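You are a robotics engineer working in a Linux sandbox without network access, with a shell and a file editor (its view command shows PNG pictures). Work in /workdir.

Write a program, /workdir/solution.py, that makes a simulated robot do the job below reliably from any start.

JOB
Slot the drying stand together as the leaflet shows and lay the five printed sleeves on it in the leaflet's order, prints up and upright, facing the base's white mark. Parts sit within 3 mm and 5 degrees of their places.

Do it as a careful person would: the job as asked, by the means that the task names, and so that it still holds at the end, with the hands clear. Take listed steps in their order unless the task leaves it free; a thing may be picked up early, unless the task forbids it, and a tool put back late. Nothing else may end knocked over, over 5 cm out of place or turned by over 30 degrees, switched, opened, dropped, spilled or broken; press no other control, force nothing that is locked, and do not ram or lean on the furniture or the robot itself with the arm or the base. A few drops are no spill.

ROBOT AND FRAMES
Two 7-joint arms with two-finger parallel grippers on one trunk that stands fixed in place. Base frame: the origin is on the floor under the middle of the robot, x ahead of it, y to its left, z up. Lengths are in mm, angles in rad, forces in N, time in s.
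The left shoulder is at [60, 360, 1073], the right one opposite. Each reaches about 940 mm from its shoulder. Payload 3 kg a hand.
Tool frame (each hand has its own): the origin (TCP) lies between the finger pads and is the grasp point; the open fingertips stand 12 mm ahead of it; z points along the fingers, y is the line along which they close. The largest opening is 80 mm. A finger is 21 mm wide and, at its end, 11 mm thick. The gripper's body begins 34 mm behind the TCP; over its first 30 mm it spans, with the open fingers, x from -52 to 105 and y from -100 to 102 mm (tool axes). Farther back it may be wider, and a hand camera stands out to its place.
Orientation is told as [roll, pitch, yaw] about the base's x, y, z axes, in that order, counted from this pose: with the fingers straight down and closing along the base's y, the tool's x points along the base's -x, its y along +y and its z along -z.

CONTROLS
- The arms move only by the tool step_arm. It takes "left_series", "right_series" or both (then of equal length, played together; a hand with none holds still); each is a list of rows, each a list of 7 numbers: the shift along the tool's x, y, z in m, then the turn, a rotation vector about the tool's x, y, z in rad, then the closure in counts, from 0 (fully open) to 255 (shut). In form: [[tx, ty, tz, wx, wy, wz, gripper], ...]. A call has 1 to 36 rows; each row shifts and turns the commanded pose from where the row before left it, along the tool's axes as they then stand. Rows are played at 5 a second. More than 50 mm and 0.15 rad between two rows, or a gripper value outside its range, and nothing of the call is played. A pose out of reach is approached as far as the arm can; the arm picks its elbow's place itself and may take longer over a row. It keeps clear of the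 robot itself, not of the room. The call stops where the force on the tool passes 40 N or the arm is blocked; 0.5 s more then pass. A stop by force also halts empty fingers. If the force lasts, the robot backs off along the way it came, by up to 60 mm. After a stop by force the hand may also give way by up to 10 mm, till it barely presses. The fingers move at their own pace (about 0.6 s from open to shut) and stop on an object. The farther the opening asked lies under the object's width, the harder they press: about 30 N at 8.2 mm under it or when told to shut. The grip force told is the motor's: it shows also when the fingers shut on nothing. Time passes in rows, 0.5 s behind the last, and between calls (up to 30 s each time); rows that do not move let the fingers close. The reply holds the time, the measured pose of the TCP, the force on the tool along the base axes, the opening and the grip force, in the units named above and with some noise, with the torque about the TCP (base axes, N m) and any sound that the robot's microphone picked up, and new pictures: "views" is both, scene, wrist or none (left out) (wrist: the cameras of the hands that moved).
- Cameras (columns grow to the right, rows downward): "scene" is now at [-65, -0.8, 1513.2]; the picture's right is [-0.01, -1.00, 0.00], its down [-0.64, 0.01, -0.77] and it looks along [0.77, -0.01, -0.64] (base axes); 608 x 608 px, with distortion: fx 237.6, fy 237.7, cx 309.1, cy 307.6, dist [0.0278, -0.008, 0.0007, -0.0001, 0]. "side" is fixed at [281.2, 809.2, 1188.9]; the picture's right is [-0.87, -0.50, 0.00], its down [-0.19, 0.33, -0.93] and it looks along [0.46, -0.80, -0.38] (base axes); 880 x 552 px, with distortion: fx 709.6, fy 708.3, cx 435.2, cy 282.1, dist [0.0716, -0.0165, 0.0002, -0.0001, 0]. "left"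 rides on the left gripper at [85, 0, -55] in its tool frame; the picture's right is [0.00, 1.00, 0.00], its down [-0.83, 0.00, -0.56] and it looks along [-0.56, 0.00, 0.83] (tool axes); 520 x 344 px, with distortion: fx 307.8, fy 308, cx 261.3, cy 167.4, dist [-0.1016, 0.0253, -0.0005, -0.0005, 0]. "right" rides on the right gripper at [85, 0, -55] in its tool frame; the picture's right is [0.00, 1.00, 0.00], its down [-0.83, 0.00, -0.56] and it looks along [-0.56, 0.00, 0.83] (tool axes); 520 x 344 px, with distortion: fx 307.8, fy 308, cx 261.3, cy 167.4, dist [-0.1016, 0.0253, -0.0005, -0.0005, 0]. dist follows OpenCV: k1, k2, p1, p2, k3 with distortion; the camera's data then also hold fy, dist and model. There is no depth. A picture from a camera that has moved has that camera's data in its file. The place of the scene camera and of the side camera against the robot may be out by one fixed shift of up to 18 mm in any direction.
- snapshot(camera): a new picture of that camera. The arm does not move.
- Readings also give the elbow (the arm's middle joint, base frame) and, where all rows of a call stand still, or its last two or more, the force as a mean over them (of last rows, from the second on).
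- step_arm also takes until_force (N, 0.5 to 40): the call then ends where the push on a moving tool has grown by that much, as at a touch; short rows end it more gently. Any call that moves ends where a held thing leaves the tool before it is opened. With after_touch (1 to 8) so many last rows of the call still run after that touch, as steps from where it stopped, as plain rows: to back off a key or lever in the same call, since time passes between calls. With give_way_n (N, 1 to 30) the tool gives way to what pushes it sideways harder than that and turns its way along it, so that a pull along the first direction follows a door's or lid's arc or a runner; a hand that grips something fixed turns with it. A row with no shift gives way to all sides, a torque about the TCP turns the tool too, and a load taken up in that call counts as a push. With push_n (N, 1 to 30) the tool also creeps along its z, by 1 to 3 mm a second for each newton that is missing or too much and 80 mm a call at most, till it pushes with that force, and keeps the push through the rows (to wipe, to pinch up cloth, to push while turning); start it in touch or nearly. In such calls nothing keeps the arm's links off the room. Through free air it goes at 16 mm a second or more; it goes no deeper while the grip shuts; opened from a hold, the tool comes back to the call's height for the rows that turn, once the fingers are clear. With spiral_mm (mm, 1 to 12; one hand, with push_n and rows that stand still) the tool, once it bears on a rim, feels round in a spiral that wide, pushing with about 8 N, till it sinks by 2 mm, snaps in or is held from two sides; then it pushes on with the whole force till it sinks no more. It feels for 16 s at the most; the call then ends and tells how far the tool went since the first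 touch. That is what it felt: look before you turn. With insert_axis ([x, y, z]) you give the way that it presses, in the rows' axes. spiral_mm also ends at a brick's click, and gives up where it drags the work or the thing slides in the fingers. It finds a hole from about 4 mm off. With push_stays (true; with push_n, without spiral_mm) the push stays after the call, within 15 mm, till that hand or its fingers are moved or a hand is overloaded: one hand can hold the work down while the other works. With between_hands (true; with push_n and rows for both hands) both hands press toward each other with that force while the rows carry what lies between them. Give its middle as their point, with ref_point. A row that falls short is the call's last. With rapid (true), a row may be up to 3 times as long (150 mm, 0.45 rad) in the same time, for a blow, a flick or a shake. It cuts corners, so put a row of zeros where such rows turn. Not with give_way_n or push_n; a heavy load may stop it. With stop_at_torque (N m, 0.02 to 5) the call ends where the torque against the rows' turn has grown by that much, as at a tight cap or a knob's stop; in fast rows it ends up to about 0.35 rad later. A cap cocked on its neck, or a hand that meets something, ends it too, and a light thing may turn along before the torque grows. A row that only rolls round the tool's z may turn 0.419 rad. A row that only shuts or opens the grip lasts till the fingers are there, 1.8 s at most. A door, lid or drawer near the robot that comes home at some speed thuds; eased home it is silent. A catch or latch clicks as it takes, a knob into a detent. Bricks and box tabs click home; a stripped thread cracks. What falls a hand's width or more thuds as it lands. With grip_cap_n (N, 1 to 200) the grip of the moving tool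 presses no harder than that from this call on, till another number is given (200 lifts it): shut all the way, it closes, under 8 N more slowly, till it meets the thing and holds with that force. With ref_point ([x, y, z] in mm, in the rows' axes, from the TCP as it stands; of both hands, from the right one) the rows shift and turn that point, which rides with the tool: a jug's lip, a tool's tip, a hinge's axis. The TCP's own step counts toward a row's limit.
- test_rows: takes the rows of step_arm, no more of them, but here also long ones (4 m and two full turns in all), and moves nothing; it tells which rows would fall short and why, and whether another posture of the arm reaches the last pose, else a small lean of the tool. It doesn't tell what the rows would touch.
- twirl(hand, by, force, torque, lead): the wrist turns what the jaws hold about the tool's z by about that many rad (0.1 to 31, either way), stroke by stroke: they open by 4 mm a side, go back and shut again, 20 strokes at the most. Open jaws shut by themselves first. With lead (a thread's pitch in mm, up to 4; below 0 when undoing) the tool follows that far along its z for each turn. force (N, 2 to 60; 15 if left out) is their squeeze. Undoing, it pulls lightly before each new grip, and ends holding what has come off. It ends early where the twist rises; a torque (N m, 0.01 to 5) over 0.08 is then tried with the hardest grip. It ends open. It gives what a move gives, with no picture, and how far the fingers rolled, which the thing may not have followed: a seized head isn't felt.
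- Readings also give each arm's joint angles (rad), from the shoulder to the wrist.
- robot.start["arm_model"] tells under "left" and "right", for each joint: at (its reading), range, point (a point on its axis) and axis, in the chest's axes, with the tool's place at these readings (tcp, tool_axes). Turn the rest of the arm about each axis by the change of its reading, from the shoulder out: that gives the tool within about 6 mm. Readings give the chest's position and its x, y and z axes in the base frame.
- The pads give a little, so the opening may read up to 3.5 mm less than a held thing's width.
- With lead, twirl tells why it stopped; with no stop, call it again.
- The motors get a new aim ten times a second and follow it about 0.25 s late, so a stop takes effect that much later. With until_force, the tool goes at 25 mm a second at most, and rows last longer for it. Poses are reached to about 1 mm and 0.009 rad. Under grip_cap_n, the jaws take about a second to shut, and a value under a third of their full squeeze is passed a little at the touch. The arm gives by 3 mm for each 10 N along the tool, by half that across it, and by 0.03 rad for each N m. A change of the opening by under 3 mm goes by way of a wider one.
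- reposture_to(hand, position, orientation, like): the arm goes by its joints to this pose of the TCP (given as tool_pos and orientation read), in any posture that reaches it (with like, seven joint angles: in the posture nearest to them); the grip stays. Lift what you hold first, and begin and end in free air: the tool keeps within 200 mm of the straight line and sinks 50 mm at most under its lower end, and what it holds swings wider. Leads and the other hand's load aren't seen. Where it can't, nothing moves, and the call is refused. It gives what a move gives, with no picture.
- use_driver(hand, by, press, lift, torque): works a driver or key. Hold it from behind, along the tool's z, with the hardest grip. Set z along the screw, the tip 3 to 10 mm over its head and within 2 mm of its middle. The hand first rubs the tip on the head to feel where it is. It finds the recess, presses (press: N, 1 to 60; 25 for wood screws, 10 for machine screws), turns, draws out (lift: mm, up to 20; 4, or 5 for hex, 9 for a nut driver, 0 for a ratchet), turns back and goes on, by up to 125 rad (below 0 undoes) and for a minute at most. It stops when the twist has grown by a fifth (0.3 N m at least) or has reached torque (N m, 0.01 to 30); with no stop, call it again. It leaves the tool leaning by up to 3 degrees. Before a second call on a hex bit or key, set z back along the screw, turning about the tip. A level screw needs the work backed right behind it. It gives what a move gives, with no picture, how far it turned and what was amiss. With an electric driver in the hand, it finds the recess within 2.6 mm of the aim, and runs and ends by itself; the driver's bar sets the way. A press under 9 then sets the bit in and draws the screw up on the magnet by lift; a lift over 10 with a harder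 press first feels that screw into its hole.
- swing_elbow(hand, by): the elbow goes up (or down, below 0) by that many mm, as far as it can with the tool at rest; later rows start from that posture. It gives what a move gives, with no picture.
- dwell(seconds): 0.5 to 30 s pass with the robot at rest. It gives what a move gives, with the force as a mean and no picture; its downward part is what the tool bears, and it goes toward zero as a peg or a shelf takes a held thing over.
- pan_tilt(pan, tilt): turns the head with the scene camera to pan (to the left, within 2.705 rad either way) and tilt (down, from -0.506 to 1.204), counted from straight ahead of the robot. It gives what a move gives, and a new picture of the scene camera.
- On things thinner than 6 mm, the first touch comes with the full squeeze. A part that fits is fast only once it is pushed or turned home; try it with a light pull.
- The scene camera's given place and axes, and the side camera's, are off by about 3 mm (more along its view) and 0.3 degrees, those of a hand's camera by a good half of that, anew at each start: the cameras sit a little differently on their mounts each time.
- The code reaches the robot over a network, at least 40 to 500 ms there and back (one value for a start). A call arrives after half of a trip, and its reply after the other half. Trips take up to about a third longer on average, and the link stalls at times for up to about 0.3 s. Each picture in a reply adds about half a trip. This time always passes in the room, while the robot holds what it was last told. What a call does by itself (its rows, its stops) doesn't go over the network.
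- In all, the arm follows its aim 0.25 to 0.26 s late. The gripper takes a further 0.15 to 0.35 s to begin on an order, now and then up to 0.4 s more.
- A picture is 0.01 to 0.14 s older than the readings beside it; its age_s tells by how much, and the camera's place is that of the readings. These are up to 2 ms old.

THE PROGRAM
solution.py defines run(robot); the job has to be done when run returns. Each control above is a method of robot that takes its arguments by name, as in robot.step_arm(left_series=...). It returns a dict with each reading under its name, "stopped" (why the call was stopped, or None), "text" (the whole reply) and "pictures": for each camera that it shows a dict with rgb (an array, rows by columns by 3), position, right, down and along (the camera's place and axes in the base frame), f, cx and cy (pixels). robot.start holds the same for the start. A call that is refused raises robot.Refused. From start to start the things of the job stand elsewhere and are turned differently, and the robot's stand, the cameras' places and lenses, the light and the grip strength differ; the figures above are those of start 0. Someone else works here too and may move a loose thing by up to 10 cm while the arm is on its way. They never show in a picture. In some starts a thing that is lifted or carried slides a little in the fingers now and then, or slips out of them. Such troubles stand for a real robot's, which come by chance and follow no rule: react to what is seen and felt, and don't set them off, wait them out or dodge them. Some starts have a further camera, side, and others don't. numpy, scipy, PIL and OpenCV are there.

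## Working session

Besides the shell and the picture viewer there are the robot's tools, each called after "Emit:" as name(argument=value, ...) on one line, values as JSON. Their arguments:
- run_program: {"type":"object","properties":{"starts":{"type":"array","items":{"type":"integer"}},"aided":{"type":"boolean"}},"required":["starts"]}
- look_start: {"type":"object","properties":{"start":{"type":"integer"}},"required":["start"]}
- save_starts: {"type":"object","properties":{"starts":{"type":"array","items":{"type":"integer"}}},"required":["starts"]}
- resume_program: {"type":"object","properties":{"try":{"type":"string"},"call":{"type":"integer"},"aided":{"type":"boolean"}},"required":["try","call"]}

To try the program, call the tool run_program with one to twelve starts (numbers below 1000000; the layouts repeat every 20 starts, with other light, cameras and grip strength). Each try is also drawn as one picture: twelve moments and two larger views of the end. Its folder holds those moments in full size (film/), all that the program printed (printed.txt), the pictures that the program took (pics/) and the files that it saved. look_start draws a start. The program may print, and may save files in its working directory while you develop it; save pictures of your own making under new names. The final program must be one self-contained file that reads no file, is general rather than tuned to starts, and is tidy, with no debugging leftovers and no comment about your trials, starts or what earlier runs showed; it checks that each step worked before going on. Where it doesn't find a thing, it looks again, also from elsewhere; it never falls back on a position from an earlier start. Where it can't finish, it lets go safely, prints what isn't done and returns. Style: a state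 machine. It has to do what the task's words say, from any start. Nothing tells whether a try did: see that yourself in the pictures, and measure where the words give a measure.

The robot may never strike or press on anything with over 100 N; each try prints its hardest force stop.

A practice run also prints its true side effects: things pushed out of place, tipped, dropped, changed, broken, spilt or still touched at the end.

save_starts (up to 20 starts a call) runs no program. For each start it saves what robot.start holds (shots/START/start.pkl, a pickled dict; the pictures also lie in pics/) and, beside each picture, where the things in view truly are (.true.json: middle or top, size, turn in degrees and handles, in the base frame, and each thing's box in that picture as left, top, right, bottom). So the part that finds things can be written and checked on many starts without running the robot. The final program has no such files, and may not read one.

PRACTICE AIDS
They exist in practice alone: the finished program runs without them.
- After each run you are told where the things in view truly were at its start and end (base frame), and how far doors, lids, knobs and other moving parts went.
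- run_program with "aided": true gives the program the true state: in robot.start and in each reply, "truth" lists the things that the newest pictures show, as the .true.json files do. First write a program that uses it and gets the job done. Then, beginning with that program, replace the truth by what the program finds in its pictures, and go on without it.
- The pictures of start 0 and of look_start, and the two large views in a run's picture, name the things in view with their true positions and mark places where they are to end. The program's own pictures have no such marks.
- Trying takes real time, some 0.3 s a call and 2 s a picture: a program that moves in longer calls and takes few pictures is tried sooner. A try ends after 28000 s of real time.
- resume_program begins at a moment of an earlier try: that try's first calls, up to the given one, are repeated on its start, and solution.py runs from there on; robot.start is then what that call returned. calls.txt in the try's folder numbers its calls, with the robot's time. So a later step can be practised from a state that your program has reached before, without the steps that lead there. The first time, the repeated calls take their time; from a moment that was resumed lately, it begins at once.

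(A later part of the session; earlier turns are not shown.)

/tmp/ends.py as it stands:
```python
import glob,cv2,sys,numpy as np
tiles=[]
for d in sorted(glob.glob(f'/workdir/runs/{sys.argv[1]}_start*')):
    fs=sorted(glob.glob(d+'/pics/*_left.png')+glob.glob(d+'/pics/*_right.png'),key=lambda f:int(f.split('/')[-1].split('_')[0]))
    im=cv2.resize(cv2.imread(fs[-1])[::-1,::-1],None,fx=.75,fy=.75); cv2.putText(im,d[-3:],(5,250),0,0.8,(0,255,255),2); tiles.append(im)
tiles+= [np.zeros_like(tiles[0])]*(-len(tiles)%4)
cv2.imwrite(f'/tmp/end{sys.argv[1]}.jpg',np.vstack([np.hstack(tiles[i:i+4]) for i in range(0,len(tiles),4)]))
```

View /tmp/end047.jpg

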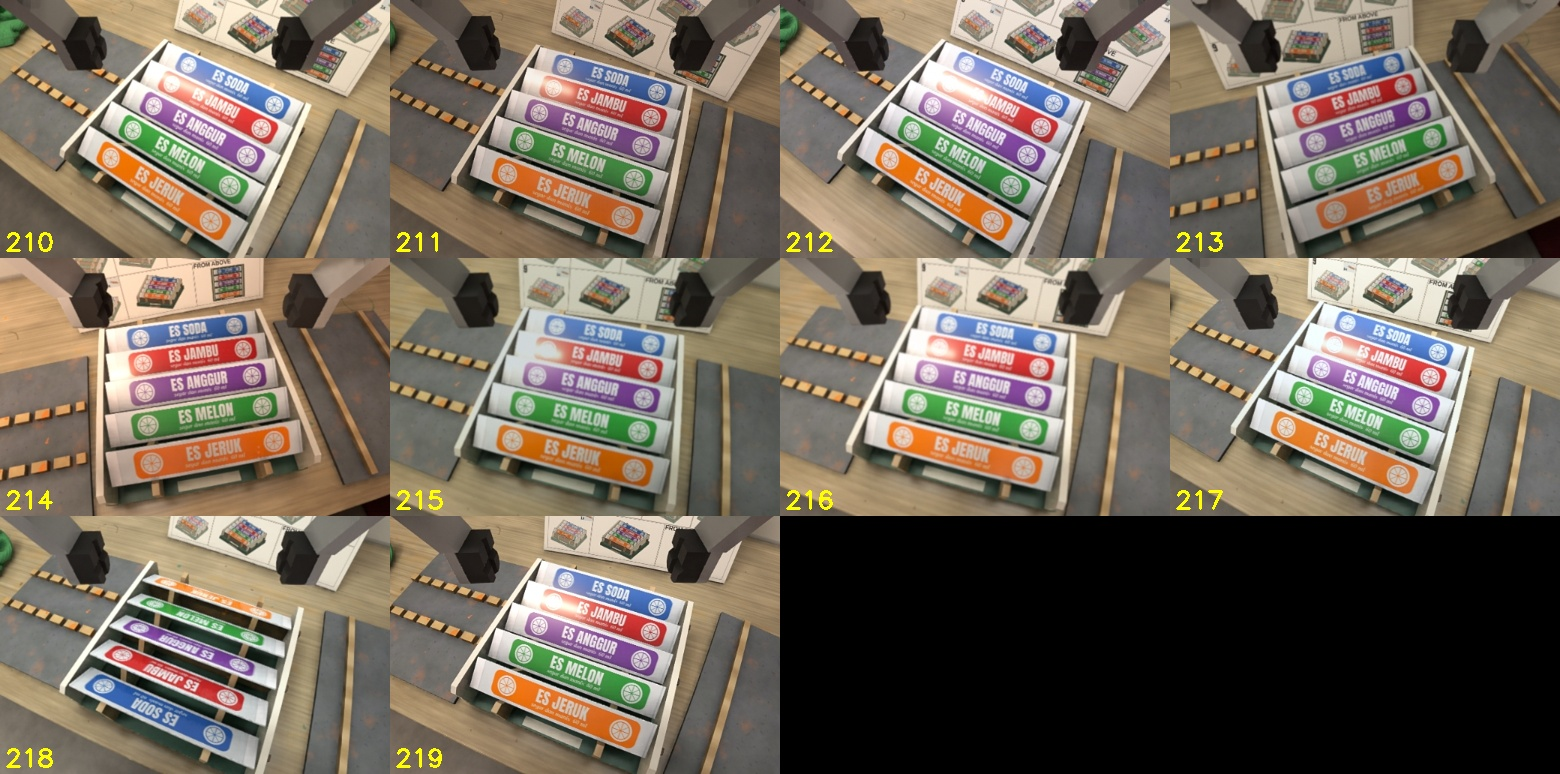

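Emit:
run_program(starts=[220,221,222,223,224,225,226,227,228,229])

```text
start 220: the program ran to its end; ended at 1129 s after 606 calls; force stops 0; side effects: none; picture: runs/048_start220/film.png
truly, at the start (base frame, mm): stand base middle [730.0, -9.0, 753.0], turned -4.0 degrees; cross bearer middle [762.0, 274.0, 772.0], turned 0.0 degrees; cross bearer middle [762.0, 238.0, 772.0], turned 0.0 degrees; cross bearer middle [762.0, 202.0, 772.0], turned 0.0 degrees; toothed rail middle [762.0, 346.0, 776.0], turned 0.0 degrees; side guard middle [762.0, 418.0, 776.0], turned 0.0 degrees; toothed rail middle [762.0, 310.0, 776.0], turned 0.0 degrees; side guard middle [762.0, 382.0, 776.0], turned 0.0 degrees; orange printed sleeve middle [842.0, -330.0, 759.0], turned -93.0 degrees; green printed sleeve middle [639.0, -318.0, 759.0], turned -93.0 degrees; purple printed sleeve middle [910.0, -333.0, 759.0], turned -93.0 degrees; red printed sleeve middle [775.0, -326.0, 759.0], turned -93.0 degrees; blue printed sleeve middle [707.0, -322.0, 759.0], turned -93.0 degrees; slat board middle [762.0, 310.0, 749.0], turned -90.0 degrees; sleeve board middle [775.0, -326.0, 749.0], turned -93.0 degrees
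truly, at the end (base frame, mm): stand base middle [726.0, -10.0, 753.0], turned -3.0 degrees; cross bearer middle [720.0, -110.0, 779.0], turned -3.0 degrees; cross bearer middle [726.0, -10.0, 779.0], turned -3.0 degrees; cross bearer middle [731.0, 90.0, 779.0], turned -3.0 degrees; toothed rail middle [796.0, -14.0, 803.0], turned 87.0 degrees; side guard middle [858.0, -17.0, 803.0], turned -93.0 degrees; toothed rail middle [656.0, -6.0, 803.0], turned 87.0 degrees; side guard middle [593.0, -3.0, 803.0], turned -93.0 degrees; orange printed sleeve middle [720.0, -106.0, 821.0], turned -3.0 degrees; green printed sleeve middle [724.0, -57.0, 821.0], turned -3.0 degrees; purple printed sleeve middle [727.0, -7.0, 821.0], turned -3.0 degrees; red printed sleeve middle [729.0, 43.0, 821.0], turned -3.0 degrees; blue printed sleeve middle [732.0, 93.0, 821.0], turned -3.0 degrees
shove: the orange has to be moved
shove: the orange has to be moved
shove: the purple has to be moved
shove: the green has to be moved
shove: the green has to be moved
all done

start 221: the program ran to its end; ended at 842 s after 457 calls; force stops 0; side effects: none; picture: runs/048_start221/film.png
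truly, at the start (base frame, mm): stand base middle [459.0, 39.0, 753.0], turned -91.0 degrees; cross bearer middle [462.0, 324.0, 772.0], turned 0.0 degrees; cross bearer middle [462.0, 288.0, 772.0], turned 0.0 degrees; cross bearer middle [462.0, 252.0, 772.0], turned 0.0 degrees; toothed rail middle [462.0, 396.0, 776.0], turned 0.0 degrees; side guard middle [462.0, 468.0, 776.0], turned 0.0 degrees; toothed rail middle [462.0, 360.0, 776.0], turned 0.0 degrees; side guard middle [462.0, 432.0, 776.0], turned 0.0 degrees; orange printed sleeve middle [528.0, -263.0, 759.0], turned -90.0 degrees; green printed sleeve middle [324.0, -263.0, 759.0], turned -90.0 degrees; purple printed sleeve middle [596.0, -263.0, 759.0], turned -90.0 degrees; red printed sleeve middle [460.0, -263.0, 759.0], turned -90.0 degrees; blue printed sleeve middle [392.0, -263.0, 759.0], turned -90.0 degrees; slat board middle [462.0, 360.0, 749.0], turned -90.0 degrees; sleeve board middle [460.0, -263.0, 749.0], turned -90.0 degrees; leaflet middle [798.0, 75.0, 873.0], turned -92.0 degrees
truly, at the end (base frame, mm): stand base middle [458.0, 39.0, 753.0], turned -91.0 degrees; cross bearer middle [358.0, 42.0, 779.0], turned -92.0 degrees; cross bearer middle [458.0, 39.0, 779.0], turned -92.0 degrees; cross bearer middle [558.0, 37.0, 779.0], turned -92.0 degrees; toothed rail middle [456.0, -31.0, 803.0], turned -1.0 degrees; side guard middle [454.0, -94.0, 803.0], turned -2.0 degrees; toothed rail middle [460.0, 109.0, 803.0], turned -1.0 degrees; side guard middle [462.0, 172.0, 803.0], turned -1.0 degrees; orange printed sleeve middle [361.0, 42.0, 821.0], turned -91.0 degrees; green printed sleeve middle [411.0, 41.0, 821.0], turned -91.0 degrees; purple printed sleeve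 middle [461.0, 39.0, 821.0], turned -91.0 degrees; red printed sleeve middle [511.0, 38.0, 821.0], turned -91.0 degrees; blue printed sleeve middle [561.0, 36.0, 821.0], turned -91.0 degrees; slat board middle [462.0, 360.0, 749.0], turned -90.0 degrees; sleeve board middle [460.0, -263.0, 749.0], turned -90.0 degrees
all done

start 222: the program ran to its end; ended at 693 s after 437 calls; force stops 0; side effects: none; picture: runs/048_start222/film.png
truly, at the start (base frame, mm): stand base middle [503.0, 105.0, 753.0], turned -90.0 degrees; cross bearer middle [522.0, 374.0, 772.0], turned -2.0 degrees; cross bearer middle [520.0, 338.0, 772.0], turned -2.0 degrees; cross bearer middle [519.0, 302.0, 772.0], turned -2.0 degrees; toothed rail middle [525.0, 445.0, 776.0], turned -2.0 degrees; side guard middle [527.0, 517.0, 776.0], turned -2.0 degrees; toothed rail middle [523.0, 409.0, 776.0], turned -2.0 degrees; side guard middle [526.0, 481.0, 776.0], turned -2.0 degrees; orange printed sleeve middle [600.0, -210.0, 759.0], turned -95.0 degrees; green printed sleeve middle [397.0, -193.0, 759.0], turned -95.0 degrees; purple printed sleeve middle [668.0, -216.0, 759.0], turned -95.0 degrees; red printed sleeve middle [532.0, -205.0, 759.0], turned -95.0 degrees; blue printed sleeve middle [465.0, -199.0, 759.0], turned -95.0 degrees; slat board middle [523.0, 409.0, 749.0], turned -92.0 degrees; sleeve board middle [532.0, -205.0, 749.0], turned -95.0 degrees; leaflet middle [840.0, 80.0, 873.0], turned -88.0 degrees
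truly, at the end (base frame, mm): stand base middle [503.0, 105.0, 753.0], turned -90.0 degrees; cross bearer middle [403.0, 105.0, 779.0], turned -90.0 degrees; cross bearer middle [503.0, 105.0, 779.0], turned -90.0 degrees; cross bearer middle [603.0, 105.0, 779.0], turned -90.0 degrees; toothed rail middle [503.0, 35.0, 803.0], turned 0.0 degrees; side guard middle [504.0, -28.0, 803.0], turned 0.0 degrees; toothed rail middle [502.0, 175.0, 803.0], turned 0.0 degrees; side guard middle [503.0, 238.0, 803.0], turned 0.0 degrees; orange printed sleeve middle [406.0, 105.0, 821.0], turned -90.0 degrees; green printed sleeve middle [456.0, 106.0, 821.0], turned -90.0 degrees; purple printed sleeve middle [506.0, 105.0, 821.0], turned -90.0 degrees; red printed sleeve middle [556.0, 104.0, 821.0], turned -90.0 degrees; blue printed sleeve middle [606.0, 106.0, 821.0], turned -90.0 degrees; slat board middle [523.0, 409.0, 749.0], turned -92.0 degrees; sleeve board middle [532.0, -205.0, 749.0], turned -95.0 degrees
all done

start 223: the program ran to its end; ended at 656 s after 419 calls; force stops 0; side effects: none; picture: runs/048_start223/film.png
truly, at the start (base frame, mm): stand base middle [598.0, -50.0, 753.0], turned -91.0 degrees; cross bearer middle [621.0, 224.0, 772.0], turned 0.0 degrees; cross bearer middle [621.0, 188.0, 772.0], turned 0.0 degrees; cross bearer middle [620.0, 152.0, 772.0], turned 0.0 degrees; toothed rail middle [621.0, 296.0, 776.0], turned 0.0 degrees; side guard middle [621.0, 368.0, 776.0], turned 0.0 degrees; toothed rail middle [621.0, 260.0, 776.0], turned 0.0 degrees; side guard middle [621.0, 332.0, 776.0], turned 0.0 degrees; orange printed sleeve middle [682.0, -378.0, 759.0], turned -87.0 degrees; green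 printed sleeve middle [478.0, -390.0, 759.0], turned -87.0 degrees; purple printed sleeve middle [750.0, -375.0, 759.0], turned -87.0 degrees; red printed sleeve middle [614.0, -382.0, 759.0], turned -87.0 degrees; blue printed sleeve middle [546.0, -386.0, 759.0], turned -87.0 degrees; slat board middle [621.0, 260.0, 749.0], turned -90.0 degrees; sleeve board middle [614.0, -382.0, 749.0], turned -87.0 degrees
truly, at the end (base frame, mm): stand base middle [598.0, -50.0, 753.0], turned -91.0 degrees; cross bearer middle [498.0, -49.0, 779.0], turned -91.0 degrees; cross bearer middle [598.0, -51.0, 779.0], turned -91.0 degrees; cross bearer middle [698.0, -52.0, 779.0], turned -91.0 degrees; toothed rail middle [597.0, -121.0, 803.0], turned -1.0 degrees; side guard middle [596.0, -184.0, 803.0], turned -1.0 degrees; toothed rail middle [599.0, 19.0, 803.0], turned -1.0 degrees; side guard middle [601.0, 82.0, 803.0], turned -1.0 degrees; orange printed sleeve middle [501.0, -49.0, 821.0], turned -91.0 degrees; green printed sleeve middle [551.0, -49.0, 821.0], turned -91.0 degrees; purple printed sleeve middle [601.0, -51.0, 821.0], turned -91.0 degrees; red printed sleeve middle [651.0, -51.0, 821.0], turned -91.0 degrees; blue printed sleeve middle [701.0, -52.0, 821.0], turned -91.0 degrees; sleeve board middle [614.0, -382.0, 749.0], turned -87.0 degrees
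all done

start 224: the program ran to its end; ended at 864 s after 451 calls; force stops 0; side effects: none; picture: runs/048_start224/film.png
truly, at the start (base frame, mm): stand base middle [671.0, 104.0, 753.0], turned -88.0 degrees; cross bearer middle [676.0, 369.0, 772.0], turned 0.0 degrees; cross bearer middle [677.0, 333.0, 772.0], turned 0.0 degrees; cross bearer middle [677.0, 297.0, 772.0], turned 0.0 degrees; toothed rail middle [676.0, 441.0, 776.0], turned 0.0 degrees; side guard middle [675.0, 513.0, 776.0], turned 0.0 degrees; toothed rail middle [676.0, 405.0, 776.0], turned 0.0 degrees; side guard middle [676.0, 477.0, 776.0], turned 0.0 degrees; orange printed sleeve middle [725.0, -235.0, 759.0], turned -90.0 degrees; green printed sleeve middle [521.0, -235.0, 759.0], turned -90.0 degrees; purple printed sleeve middle [793.0, -235.0, 759.0], turned -90.0 degrees; red printed sleeve middle [657.0, -235.0, 759.0], turned -90.0 degrees; blue printed sleeve middle [589.0, -235.0, 759.0], turned -90.0 degrees; slat board middle [676.0, 405.0, 749.0], turned -90.0 degrees; sleeve board middle [657.0, -235.0, 749.0], turned -90.0 degrees; green t-shirt middle [698.0, 738.0, 766.0]
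truly, at the end (base frame, mm): stand base middle [667.0, 104.0, 753.0], turned -88.0 degrees; cross bearer middle [568.0, 101.0, 779.0], turned -88.0 degrees; cross bearer middle [667.0, 104.0, 779.0], turned -88.0 degrees; cross bearer middle [767.0, 107.0, 779.0], turned -88.0 degrees; toothed rail middle [670.0, 34.0, 803.0], turned 2.0 degrees; side guard middle [673.0, -29.0, 803.0], turned 2.0 degrees; toothed rail middle [665.0, 174.0, 803.0], turned 2.0 degrees; side guard middle [663.0, 237.0, 803.0], turned 2.0 degrees; orange printed sleeve middle [571.0, 100.0, 821.0], turned -88.0 degrees; green printed sleeve middle [621.0, 102.0, 821.0], turned -88.0 degrees; purple printed sleeve middle [671.0, 105.0, 821.0], turned -88.0 degrees; red printed sleeve middle [721.0, 106.0, 821.0], turned -88.0 degrees; blue printed sleeve middle [771.0, 108.0, 821.0], turned -88.0 degrees
check: the bearer is not seen to sit in its place
all done

start 225: the program ran to its end; ended at 758 s after 430 calls; force stops 0; side effects: none; picture: runs/048_start225/film.png
truly, at the start (base frame, mm): stand base middle [486.0, 113.0, 753.0], turned -90.0 degrees; cross bearer middle [462.0, 374.0, 772.0], turned 0.0 degrees; cross bearer middle [462.0, 338.0, 772.0], turned 0.0 degrees; cross bearer middle [462.0, 302.0, 772.0], turned 0.0 degrees; toothed rail middle [462.0, 446.0, 776.0], turned 0.0 degrees; side guard middle [462.0, 518.0, 776.0], turned 0.0 degrees; toothed rail middle [462.0, 410.0, 776.0], turned 0.0 degrees; side guard middle [462.0, 482.0, 776.0], turned 0.0 degrees; orange printed sleeve middle [537.0, -220.0, 759.0], turned -88.0 degrees; green printed sleeve middle [333.0, -228.0, 759.0], turned -88.0 degrees; purple printed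 sleeve middle [605.0, -218.0, 759.0], turned -88.0 degrees; red printed sleeve middle [469.0, -223.0, 759.0], turned -88.0 degrees; blue printed sleeve middle [401.0, -226.0, 759.0], turned -88.0 degrees; slat board middle [462.0, 410.0, 749.0], turned -90.0 degrees; leaflet middle [788.0, 82.0, 873.0], turned -90.0 degrees; sleeve board middle [469.0, -223.0, 749.0], turned -88.0 degrees
truly, at the end (base frame, mm): stand base middle [486.0, 113.0, 753.0], turned -90.0 degrees; cross bearer middle [386.0, 112.0, 779.0], turned -90.0 degrees; cross bearer middle [486.0, 112.0, 779.0], turned -90.0 degrees; cross bearer middle [586.0, 113.0, 779.0], turned -90.0 degrees; toothed rail middle [487.0, 42.0, 803.0], turned 1.0 degrees; side guard middle [487.0, -21.0, 803.0], turned 0.0 degrees; toothed rail middle [486.0, 182.0, 803.0], turned 0.0 degrees; side guard middle [485.0, 245.0, 803.0], turned 0.0 degrees; orange printed sleeve middle [390.0, 112.0, 821.0], turned -90.0 degrees; green printed sleeve middle [440.0, 112.0, 821.0], turned -90.0 degrees; purple printed sleeve middle [490.0, 112.0, 821.0], turned -90.0 degrees; red printed sleeve middle [540.0, 113.0, 821.0], turned -90.0 degrees; blue printed sleeve middle [590.0, 113.0, 821.0], turned -90.0 degrees; slat board middle [462.0, 410.0, 749.0], turned -90.0 degrees; sleeve board middle [469.0, -223.0, 749.0], turned -88.0 degrees
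all done

start 226: the program ran to its end; ended at 669 s after 445 calls; force stops 0; side effects: none; picture: runs/048_start226/film.png
truly, at the start (base frame, mm): stand base middle [687.0, -1.0, 753.0], turned -92.0 degrees; cross bearer middle [672.0, 277.0, 772.0], turned 3.0 degrees; cross bearer middle [674.0, 241.0, 772.0], turned 3.0 degrees; cross bearer middle [676.0, 205.0, 772.0], turned 3.0 degrees; toothed rail middle [667.0, 349.0, 776.0], turned 3.0 degrees; side guard middle [663.0, 421.0, 776.0], turned 3.0 degrees; toothed rail middle [670.0, 313.0, 776.0], turned 3.0 degrees; side guard middle [665.0, 385.0, 776.0], turned 3.0 degrees; orange printed sleeve middle [722.0, -339.0, 759.0], turned -92.0 degrees; green printed sleeve middle [518.0, -333.0, 759.0], turned -92.0 degrees; purple printed sleeve middle [790.0, -342.0, 759.0], turned -92.0 degrees; red printed sleeve middle [654.0, -337.0, 759.0], turned -92.0 degrees; blue printed sleeve middle [586.0, -335.0, 759.0], turned -92.0 degrees; slat board middle [670.0, 313.0, 749.0], turned -87.0 degrees; sleeve board middle [654.0, -337.0, 749.0], turned -92.0 degrees
truly, at the end (base frame, mm): stand base middle [687.0, -1.0, 753.0], turned -92.0 degrees; cross bearer middle [587.0, 2.0, 779.0], turned -92.0 degrees; cross bearer middle [687.0, -2.0, 779.0], turned -92.0 degrees; cross bearer middle [787.0, -6.0, 779.0], turned -92.0 degrees; toothed rail middle [685.0, -72.0, 803.0], turned -2.0 degrees; side guard middle [682.0, -135.0, 803.0], turned -2.0 degrees; toothed rail middle [690.0, 68.0, 803.0], turned -2.0 degrees; side guard middle [693.0, 131.0, 803.0], turned -2.0 degrees; orange printed sleeve middle [591.0, 2.0, 821.0], turned -92.0 degrees; green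 printed sleeve middle [641.0, 0.0, 821.0], turned -92.0 degrees; purple printed sleeve middle [691.0, -2.0, 821.0], turned -92.0 degrees; red printed sleeve middle [741.0, -4.0, 821.0], turned -92.0 degrees; blue printed sleeve middle [790.0, -6.0, 821.0], turned -92.0 degrees
all done

start 227: the program ran to its end; ended at 678 s after 439 calls; force stops 0; side effects: none; picture: runs/048_start227/film.png
truly, at the start (base frame, mm): stand base middle [589.0, -63.0, 753.0], turned -91.0 degrees; cross bearer middle [578.0, 226.0, 772.0], turned 1.0 degrees; cross bearer middle [579.0, 190.0, 772.0], turned 1.0 degrees; cross bearer middle [579.0, 154.0, 772.0], turned 1.0 degrees; toothed rail middle [577.0, 298.0, 776.0], turned 1.0 degrees; side guard middle [577.0, 370.0, 776.0], turned 1.0 degrees; toothed rail middle [578.0, 262.0, 776.0], turned 1.0 degrees; side guard middle [577.0, 334.0, 776.0], turned 1.0 degrees; orange printed sleeve middle [632.0, -363.0, 759.0], turned -89.0 degrees; green printed sleeve middle [428.0, -365.0, 759.0], turned -89.0 degrees; purple printed sleeve middle [700.0, -363.0, 759.0], turned -89.0 degrees; red printed sleeve middle [564.0, -364.0, 759.0], turned -89.0 degrees; blue printed sleeve middle [496.0, -365.0, 759.0], turned -89.0 degrees; sleeve board middle [564.0, -364.0, 749.0], turned -89.0 degrees; slat board middle [578.0, 262.0, 749.0], turned -89.0 degrees; leaflet middle [911.0, -32.0, 873.0], turned -85.0 degrees
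truly, at the end (base frame, mm): stand base middle [589.0, -63.0, 753.0], turned -91.0 degrees; cross bearer middle [489.0, -62.0, 779.0], turned -91.0 degrees; cross bearer middle [589.0, -63.0, 779.0], turned -91.0 degrees; cross bearer middle [689.0, -65.0, 779.0], turned -91.0 degrees; toothed rail middle [589.0, -133.0, 803.0], turned -1.0 degrees; side guard middle [588.0, -196.0, 803.0], turned -1.0 degrees; toothed rail middle [590.0, 7.0, 803.0], turned -1.0 degrees; side guard middle [592.0, 70.0, 803.0], turned -1.0 degrees; orange printed sleeve middle [493.0, -61.0, 821.0], turned -91.0 degrees; green printed sleeve middle [543.0, -63.0, 821.0], turned -91.0 degrees; purple printed sleeve middle [593.0, -63.0, 821.0], turned -91.0 degrees; red printed sleeve middle [643.0, -64.0, 821.0], turned -91.0 degrees; blue printed sleeve middle [693.0, -64.0, 821.0], turned -91.0 degrees; sleeve board middle [564.0, -364.0, 749.0], turned -89.0 degrees; slat board middle [578.0, 262.0, 749.0], turned -89.0 degrees
all done

start 228: the program ran to its end; ended at 877 s after 440 calls; force stops 0; side effects: none; picture: runs/048_start228/film.png
truly, at the start (base frame, mm): stand base middle [564.0, -60.0, 753.0], turned -93.0 degrees; cross bearer middle [562.0, 224.0, 772.0], turned 0.0 degrees; cross bearer middle [562.0, 188.0, 772.0], turned 0.0 degrees; cross bearer middle [562.0, 152.0, 772.0], turned 0.0 degrees; toothed rail middle [562.0, 296.0, 776.0], turned 0.0 degrees; side guard middle [562.0, 368.0, 776.0], turned 0.0 degrees; toothed rail middle [562.0, 260.0, 776.0], turned 0.0 degrees; side guard middle [562.0, 332.0, 776.0], turned 0.0 degrees; orange printed sleeve middle [654.0, -372.0, 759.0], turned -92.0 degrees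; green printed sleeve middle [450.0, -364.0, 759.0], turned -92.0 degrees; purple printed sleeve middle [722.0, -374.0, 759.0], turned -92.0 degrees; red printed sleeve middle [586.0, -369.0, 759.0], turned -92.0 degrees; blue printed sleeve middle [518.0, -367.0, 759.0], turned -92.0 degrees; slat board middle [562.0, 260.0, 749.0], turned -90.0 degrees; sleeve board middle [586.0, -369.0, 749.0], turned -92.0 degrees; leaflet middle [913.0, -23.0, 873.0], turned -90.0 degrees
truly, at the end (base frame, mm): stand base middle [564.0, -60.0, 753.0], turned -93.0 degrees; cross bearer middle [464.0, -55.0, 779.0], turned -93.0 degrees; cross bearer middle [564.0, -60.0, 779.0], turned -93.0 degrees; cross bearer middle [664.0, -65.0, 779.0], turned -93.0 degrees; toothed rail middle [560.0, -130.0, 803.0], turned -3.0 degrees; side guard middle [557.0, -193.0, 803.0], turned -3.0 degrees; toothed rail middle [567.0, 10.0, 803.0], turned -3.0 degrees; side guard middle [570.0, 73.0, 803.0], turned -3.0 degrees; orange printed sleeve middle [467.0, -55.0, 821.0], turned -93.0 degrees; green printed sleeve middle [517.0, -57.0, 821.0], turned -93.0 degrees; purple printed sleeve middle [567.0, -60.0, 821.0], turned -93.0 degrees; red printed sleeve middle [617.0, -62.0, 821.0], turned -93.0 degrees; blue printed sleeve middle [667.0, -64.0, 821.0], turned -93.0 degrees; sleeve board middle [586.0, -369.0, 749.0], turned -92.0 degrees; slat board middle [562.0, 260.0, 749.0], turned -90.0 degrees
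all done

start 229: the program ran to its end; ended at 843 s after 450 calls; force stops 0; side effects: none; picture: runs/048_start229/film.png
truly, at the start (base frame, mm): stand base middle [497.0, -46.0, 753.0], turned -86.0 degrees; cross bearer middle [512.0, 224.0, 772.0], turned 0.0 degrees; cross bearer middle [512.0, 188.0, 772.0], turned 0.0 degrees; cross bearer middle [512.0, 152.0, 772.0], turned 0.0 degrees; toothed rail middle [512.0, 296.0, 776.0], turned 0.0 degrees; side guard middle [512.0, 368.0, 776.0], turned 0.0 degrees; toothed rail middle [512.0, 260.0, 776.0], turned 0.0 degrees; side guard middle [512.0, 332.0, 776.0], turned 0.0 degrees; orange printed sleeve middle [592.0, -387.0, 759.0], turned -92.0 degrees; green printed sleeve middle [388.0, -379.0, 759.0], turned -92.0 degrees; purple printed sleeve middle [660.0, -389.0, 759.0], turned -92.0 degrees; red printed sleeve middle [524.0, -384.0, 759.0], turned -92.0 degrees; blue printed sleeve middle [456.0, -381.0, 759.0], turned -92.0 degrees; slat board middle [512.0, 260.0, 749.0], turned -90.0 degrees; sleeve board middle [524.0, -384.0, 749.0], turned -92.0 degrees; leaflet middle [824.0, -38.0, 873.0], turned -87.0 degrees
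truly, at the end (base frame, mm): stand base middle [497.0, -46.0, 753.0], turned -86.0 degrees; cross bearer middle [398.0, -53.0, 779.0], turned 94.0 degrees; cross bearer middle [497.0, -46.0, 779.0], turned -86.0 degrees; cross bearer middle [597.0, -39.0, 779.0], turned -86.0 degrees; toothed rail middle [502.0, -116.0, 803.0], turned 4.0 degrees; side guard middle [506.0, -179.0, 803.0], turned 4.0 degrees; toothed rail middle [493.0, 24.0, 803.0], turned 4.0 degrees; side guard middle [489.0, 87.0, 803.0], turned 4.0 degrees; orange printed sleeve middle [401.0, -52.0, 821.0], turned -86.0 degrees; green printed sleeve middle [451.0, -49.0, 821.0], turned -86.0 degrees; purple printed sleeve middle [501.0, -47.0, 821.0], turned -86.0 degrees; red printed sleeve middle [550.0, -42.0, 821.0], turned -86.0 degrees; blue printed sleeve middle [600.0, -39.0, 821.0], turned -86.0 degrees; sleeve board middle [524.0, -384.0, 749.0], turned -92.0 degrees; slat board middle [512.0, 260.0, 749.0], turned -90.0 degrees; green t-shirt middle [548.0, 587.0, 766.0]
carry: the bearer has left the fingers
all done
```

```bash
cd /workdir && cat > /tmp/e048.txt <<'E'
220 726 -10 -3 720 -110 -3 726 -10 -3 731 90 -3 796 -14 87 858 -17 -93 656 -6 87 593 -3 -93 720 -106 -3 724 -57 -3 727 -7 -3 729 43 -3 732 93 -3
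221 458 39 -91 358 42 -92 458 39 -92 558 37 -92 456 -31 -1 454 -94 -2 460 109 -1 462 172 -1 361 42 -91 411 41 -91 461 39 -91 511 38 -91 561 36 -91
222 503 105 -90 403 105 -90 503 105 -90 603 105 -90 503 35 0 504 -28 0 502 175 0 503 238 0 406 105 -90 456 106 -90 506 105 -90 556 104 -90 606 106 -90
223 598 -50 -91 498 -49 -91 598 -51 -91 698 -52 -91 597 -121 -1 596 -184 -1 599 19 -1 601 82 -1 501 -49 -91 551 -49 -91 601 -51 -91 651 -51 -91 701 -52 -91
224 667 104 -88 568 101 -88 667 104 -88 767 107 -88 670 34 2 673 -29 2 665 174 2 663 237 2 571 100 -88 621 102 -88 671 105 -88 721 106 -88 771 108 -88
225 486 113 -90 386 112 -90 486 112 -90 586 113 -90 487 42 1 487 -21 0 486 182 0 485 245 0 390 112 -90 440 112 -90 490 112 -90 540 113 -90 590 113 -90
226 687 -1 -92 587 2 -92 687 -2 -92 787 -6 -92 685 -72 -2 682 -135 -2 690 68 -2 693 131 -2 591 2 -92 641 0 -92 691 -2 -92 741 -4 -92 790 -6 -92
227 589 -63 -91 489 -62 -91 589 -63 -91 689 -65 -91 589 -133 -1 588 -196 -1 590 7 -1 592 70 -1 493 -61 -91 543 -63 -91 593 -63 -91 643 -64 -91 693 -64 -91
228 564 -60 -93 464 -55 -93 564 -60 -93 664 -65 -93 560 -130 -3 557 -193 -3 567 10 -3 570 73 -3 467 -55 -93 517 -57 -93 567 -60 -93 617 -62 -93 667 -64 -93
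229 497 -46 -86 398 -53 94 497 -46 -86 597 -39 -86 502 -116 4 506 -179 4 493 24 4 489 87 4 401 -52 -86 451 -49 -86 501 -47 -86 550 -42 -86 600 -39 -86
E
python3 /tmp/meas.py /tmp/e048.txt; python3 /tmp/ends.py 048; cmp solution.py runs/048_start220/solution.py && cmp solution.py runs/047_start210/solution.py && echo "same file"; grep -n "^import\|^from" solution.py
```

```text
220 slats 0.8 mm, sleeves 1.1 mm, turn 0 deg
221 slats 0.6 mm, sleeves 0.8 mm, turn 1 deg
222 slats 1.0 mm, sleeves 1.0 mm, turn 0 deg
223 slats 1.2 mm, sleeves 0.9 mm, turn 0 deg
224 slats 1.8 mm, sleeves 1.4 mm, turn 0 deg
225 slats 1.1 mm, sleeves 1.4 mm, turn 1 deg
226 slats 1.3 mm, sleeves 1.4 mm, turn 0 deg
227 slats 1.4 mm, sleeves 1.3 mm, turn 0 deg
228 slats 0.7 mm, sleeves 1.2 mm, turn 0 deg
229 slats 0.9 mm, sleeves 1.6 mm, turn 0 deg
same file
8:import contextlib
9:import functools
10:import itertools
11:from collections import namedtuple
12:from enum import Enum
14:import cv2
15:import numpy as np
16:from scipy.fft import fft2, ifft2
17:from scipy.spatial.transform import Rotation
```

View /tmp/end048.jpg

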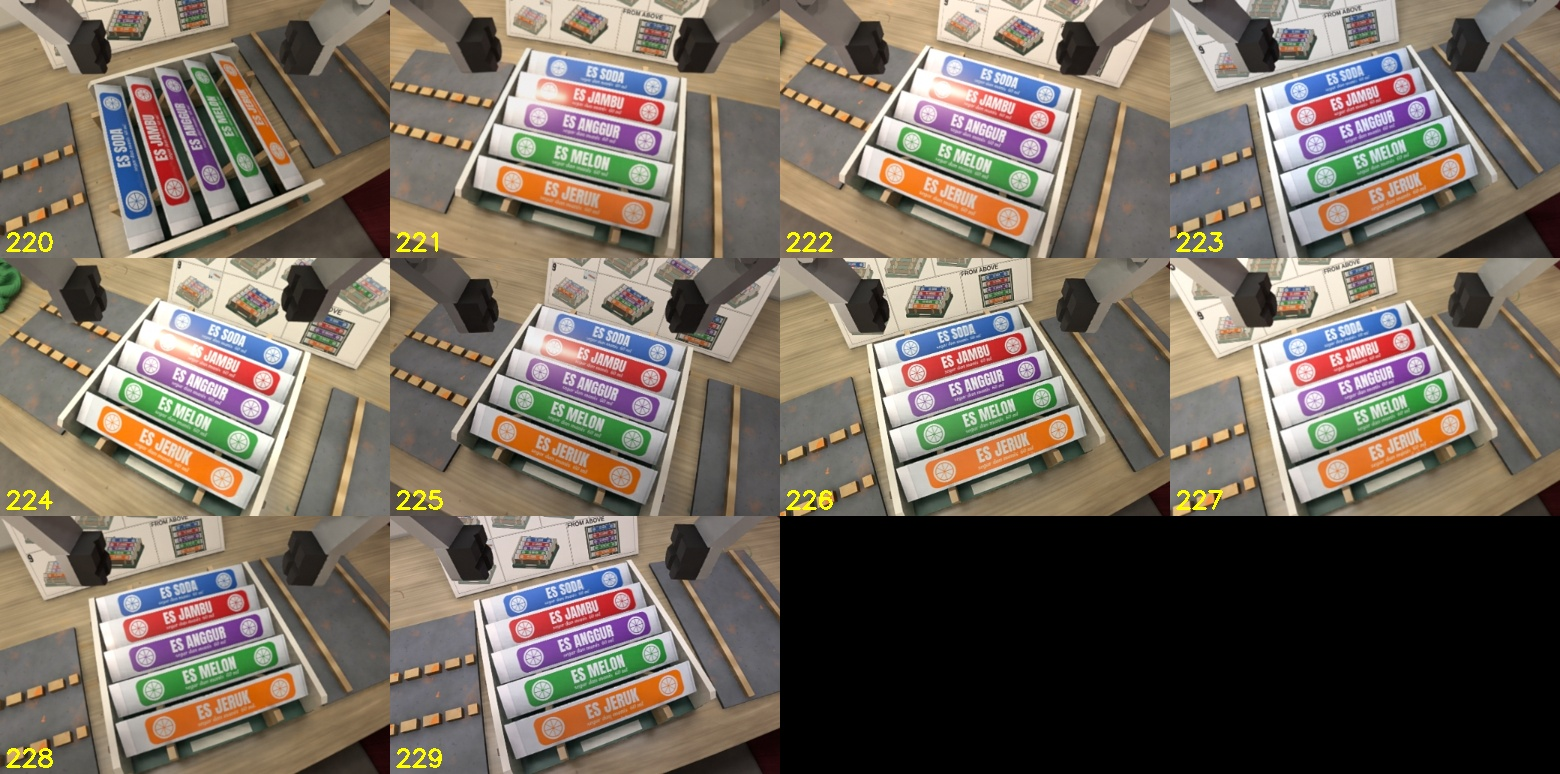

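View /workdir/runs/048_start220/film.png

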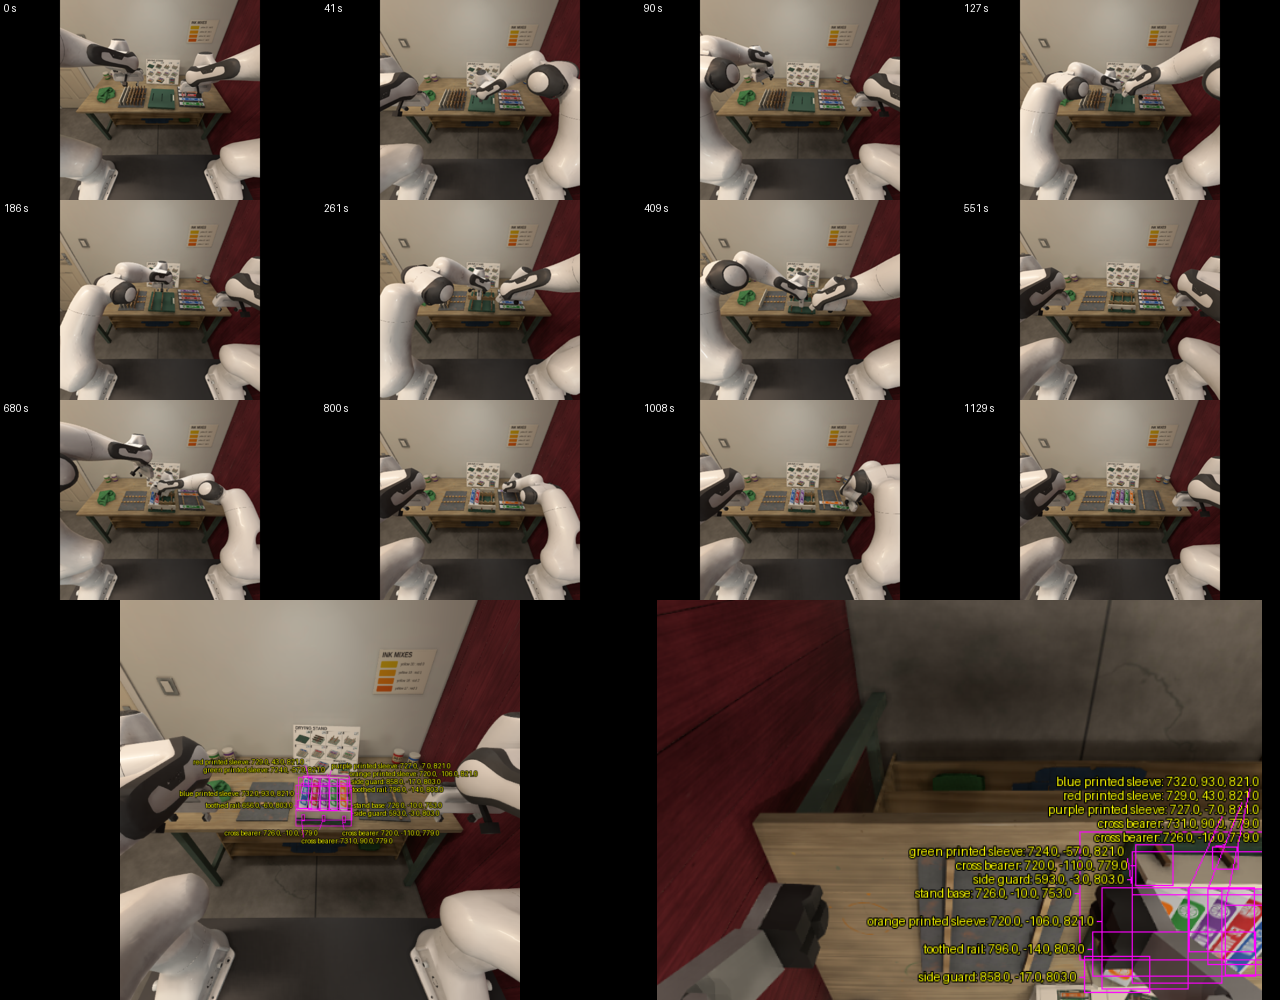

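```bash
cd /workdir; cmp solution.py /tmp/final_047.py && echo "identical to tested build"; wc -l solution.py; python3 -m py_compile solution.py && echo compiles; grep -nE "open\(|imread|imwrite|pickle|np\.load|np\.save|truth|json" solution.py | head; grep -nE "^(import|from) " solution.py; ls -d /workdir/*/ | tail -20
```

```text
identical to tested build
2068 solution.py
compiles
8:import contextlib
9:import functools
10:import itertools
11:from collections import namedtuple
12:from enum import Enum
14:import cv2
15:import numpy as np
16:from scipy.fft import fft2, ifft2
17:from scipy.spatial.transform import Rotation
/workdir/__pycache__/
/workdir/dev/
/workdir/pics/
/workdir/runs/
/workdir/shots/
/workdir/src/
/workdir/start0/
```

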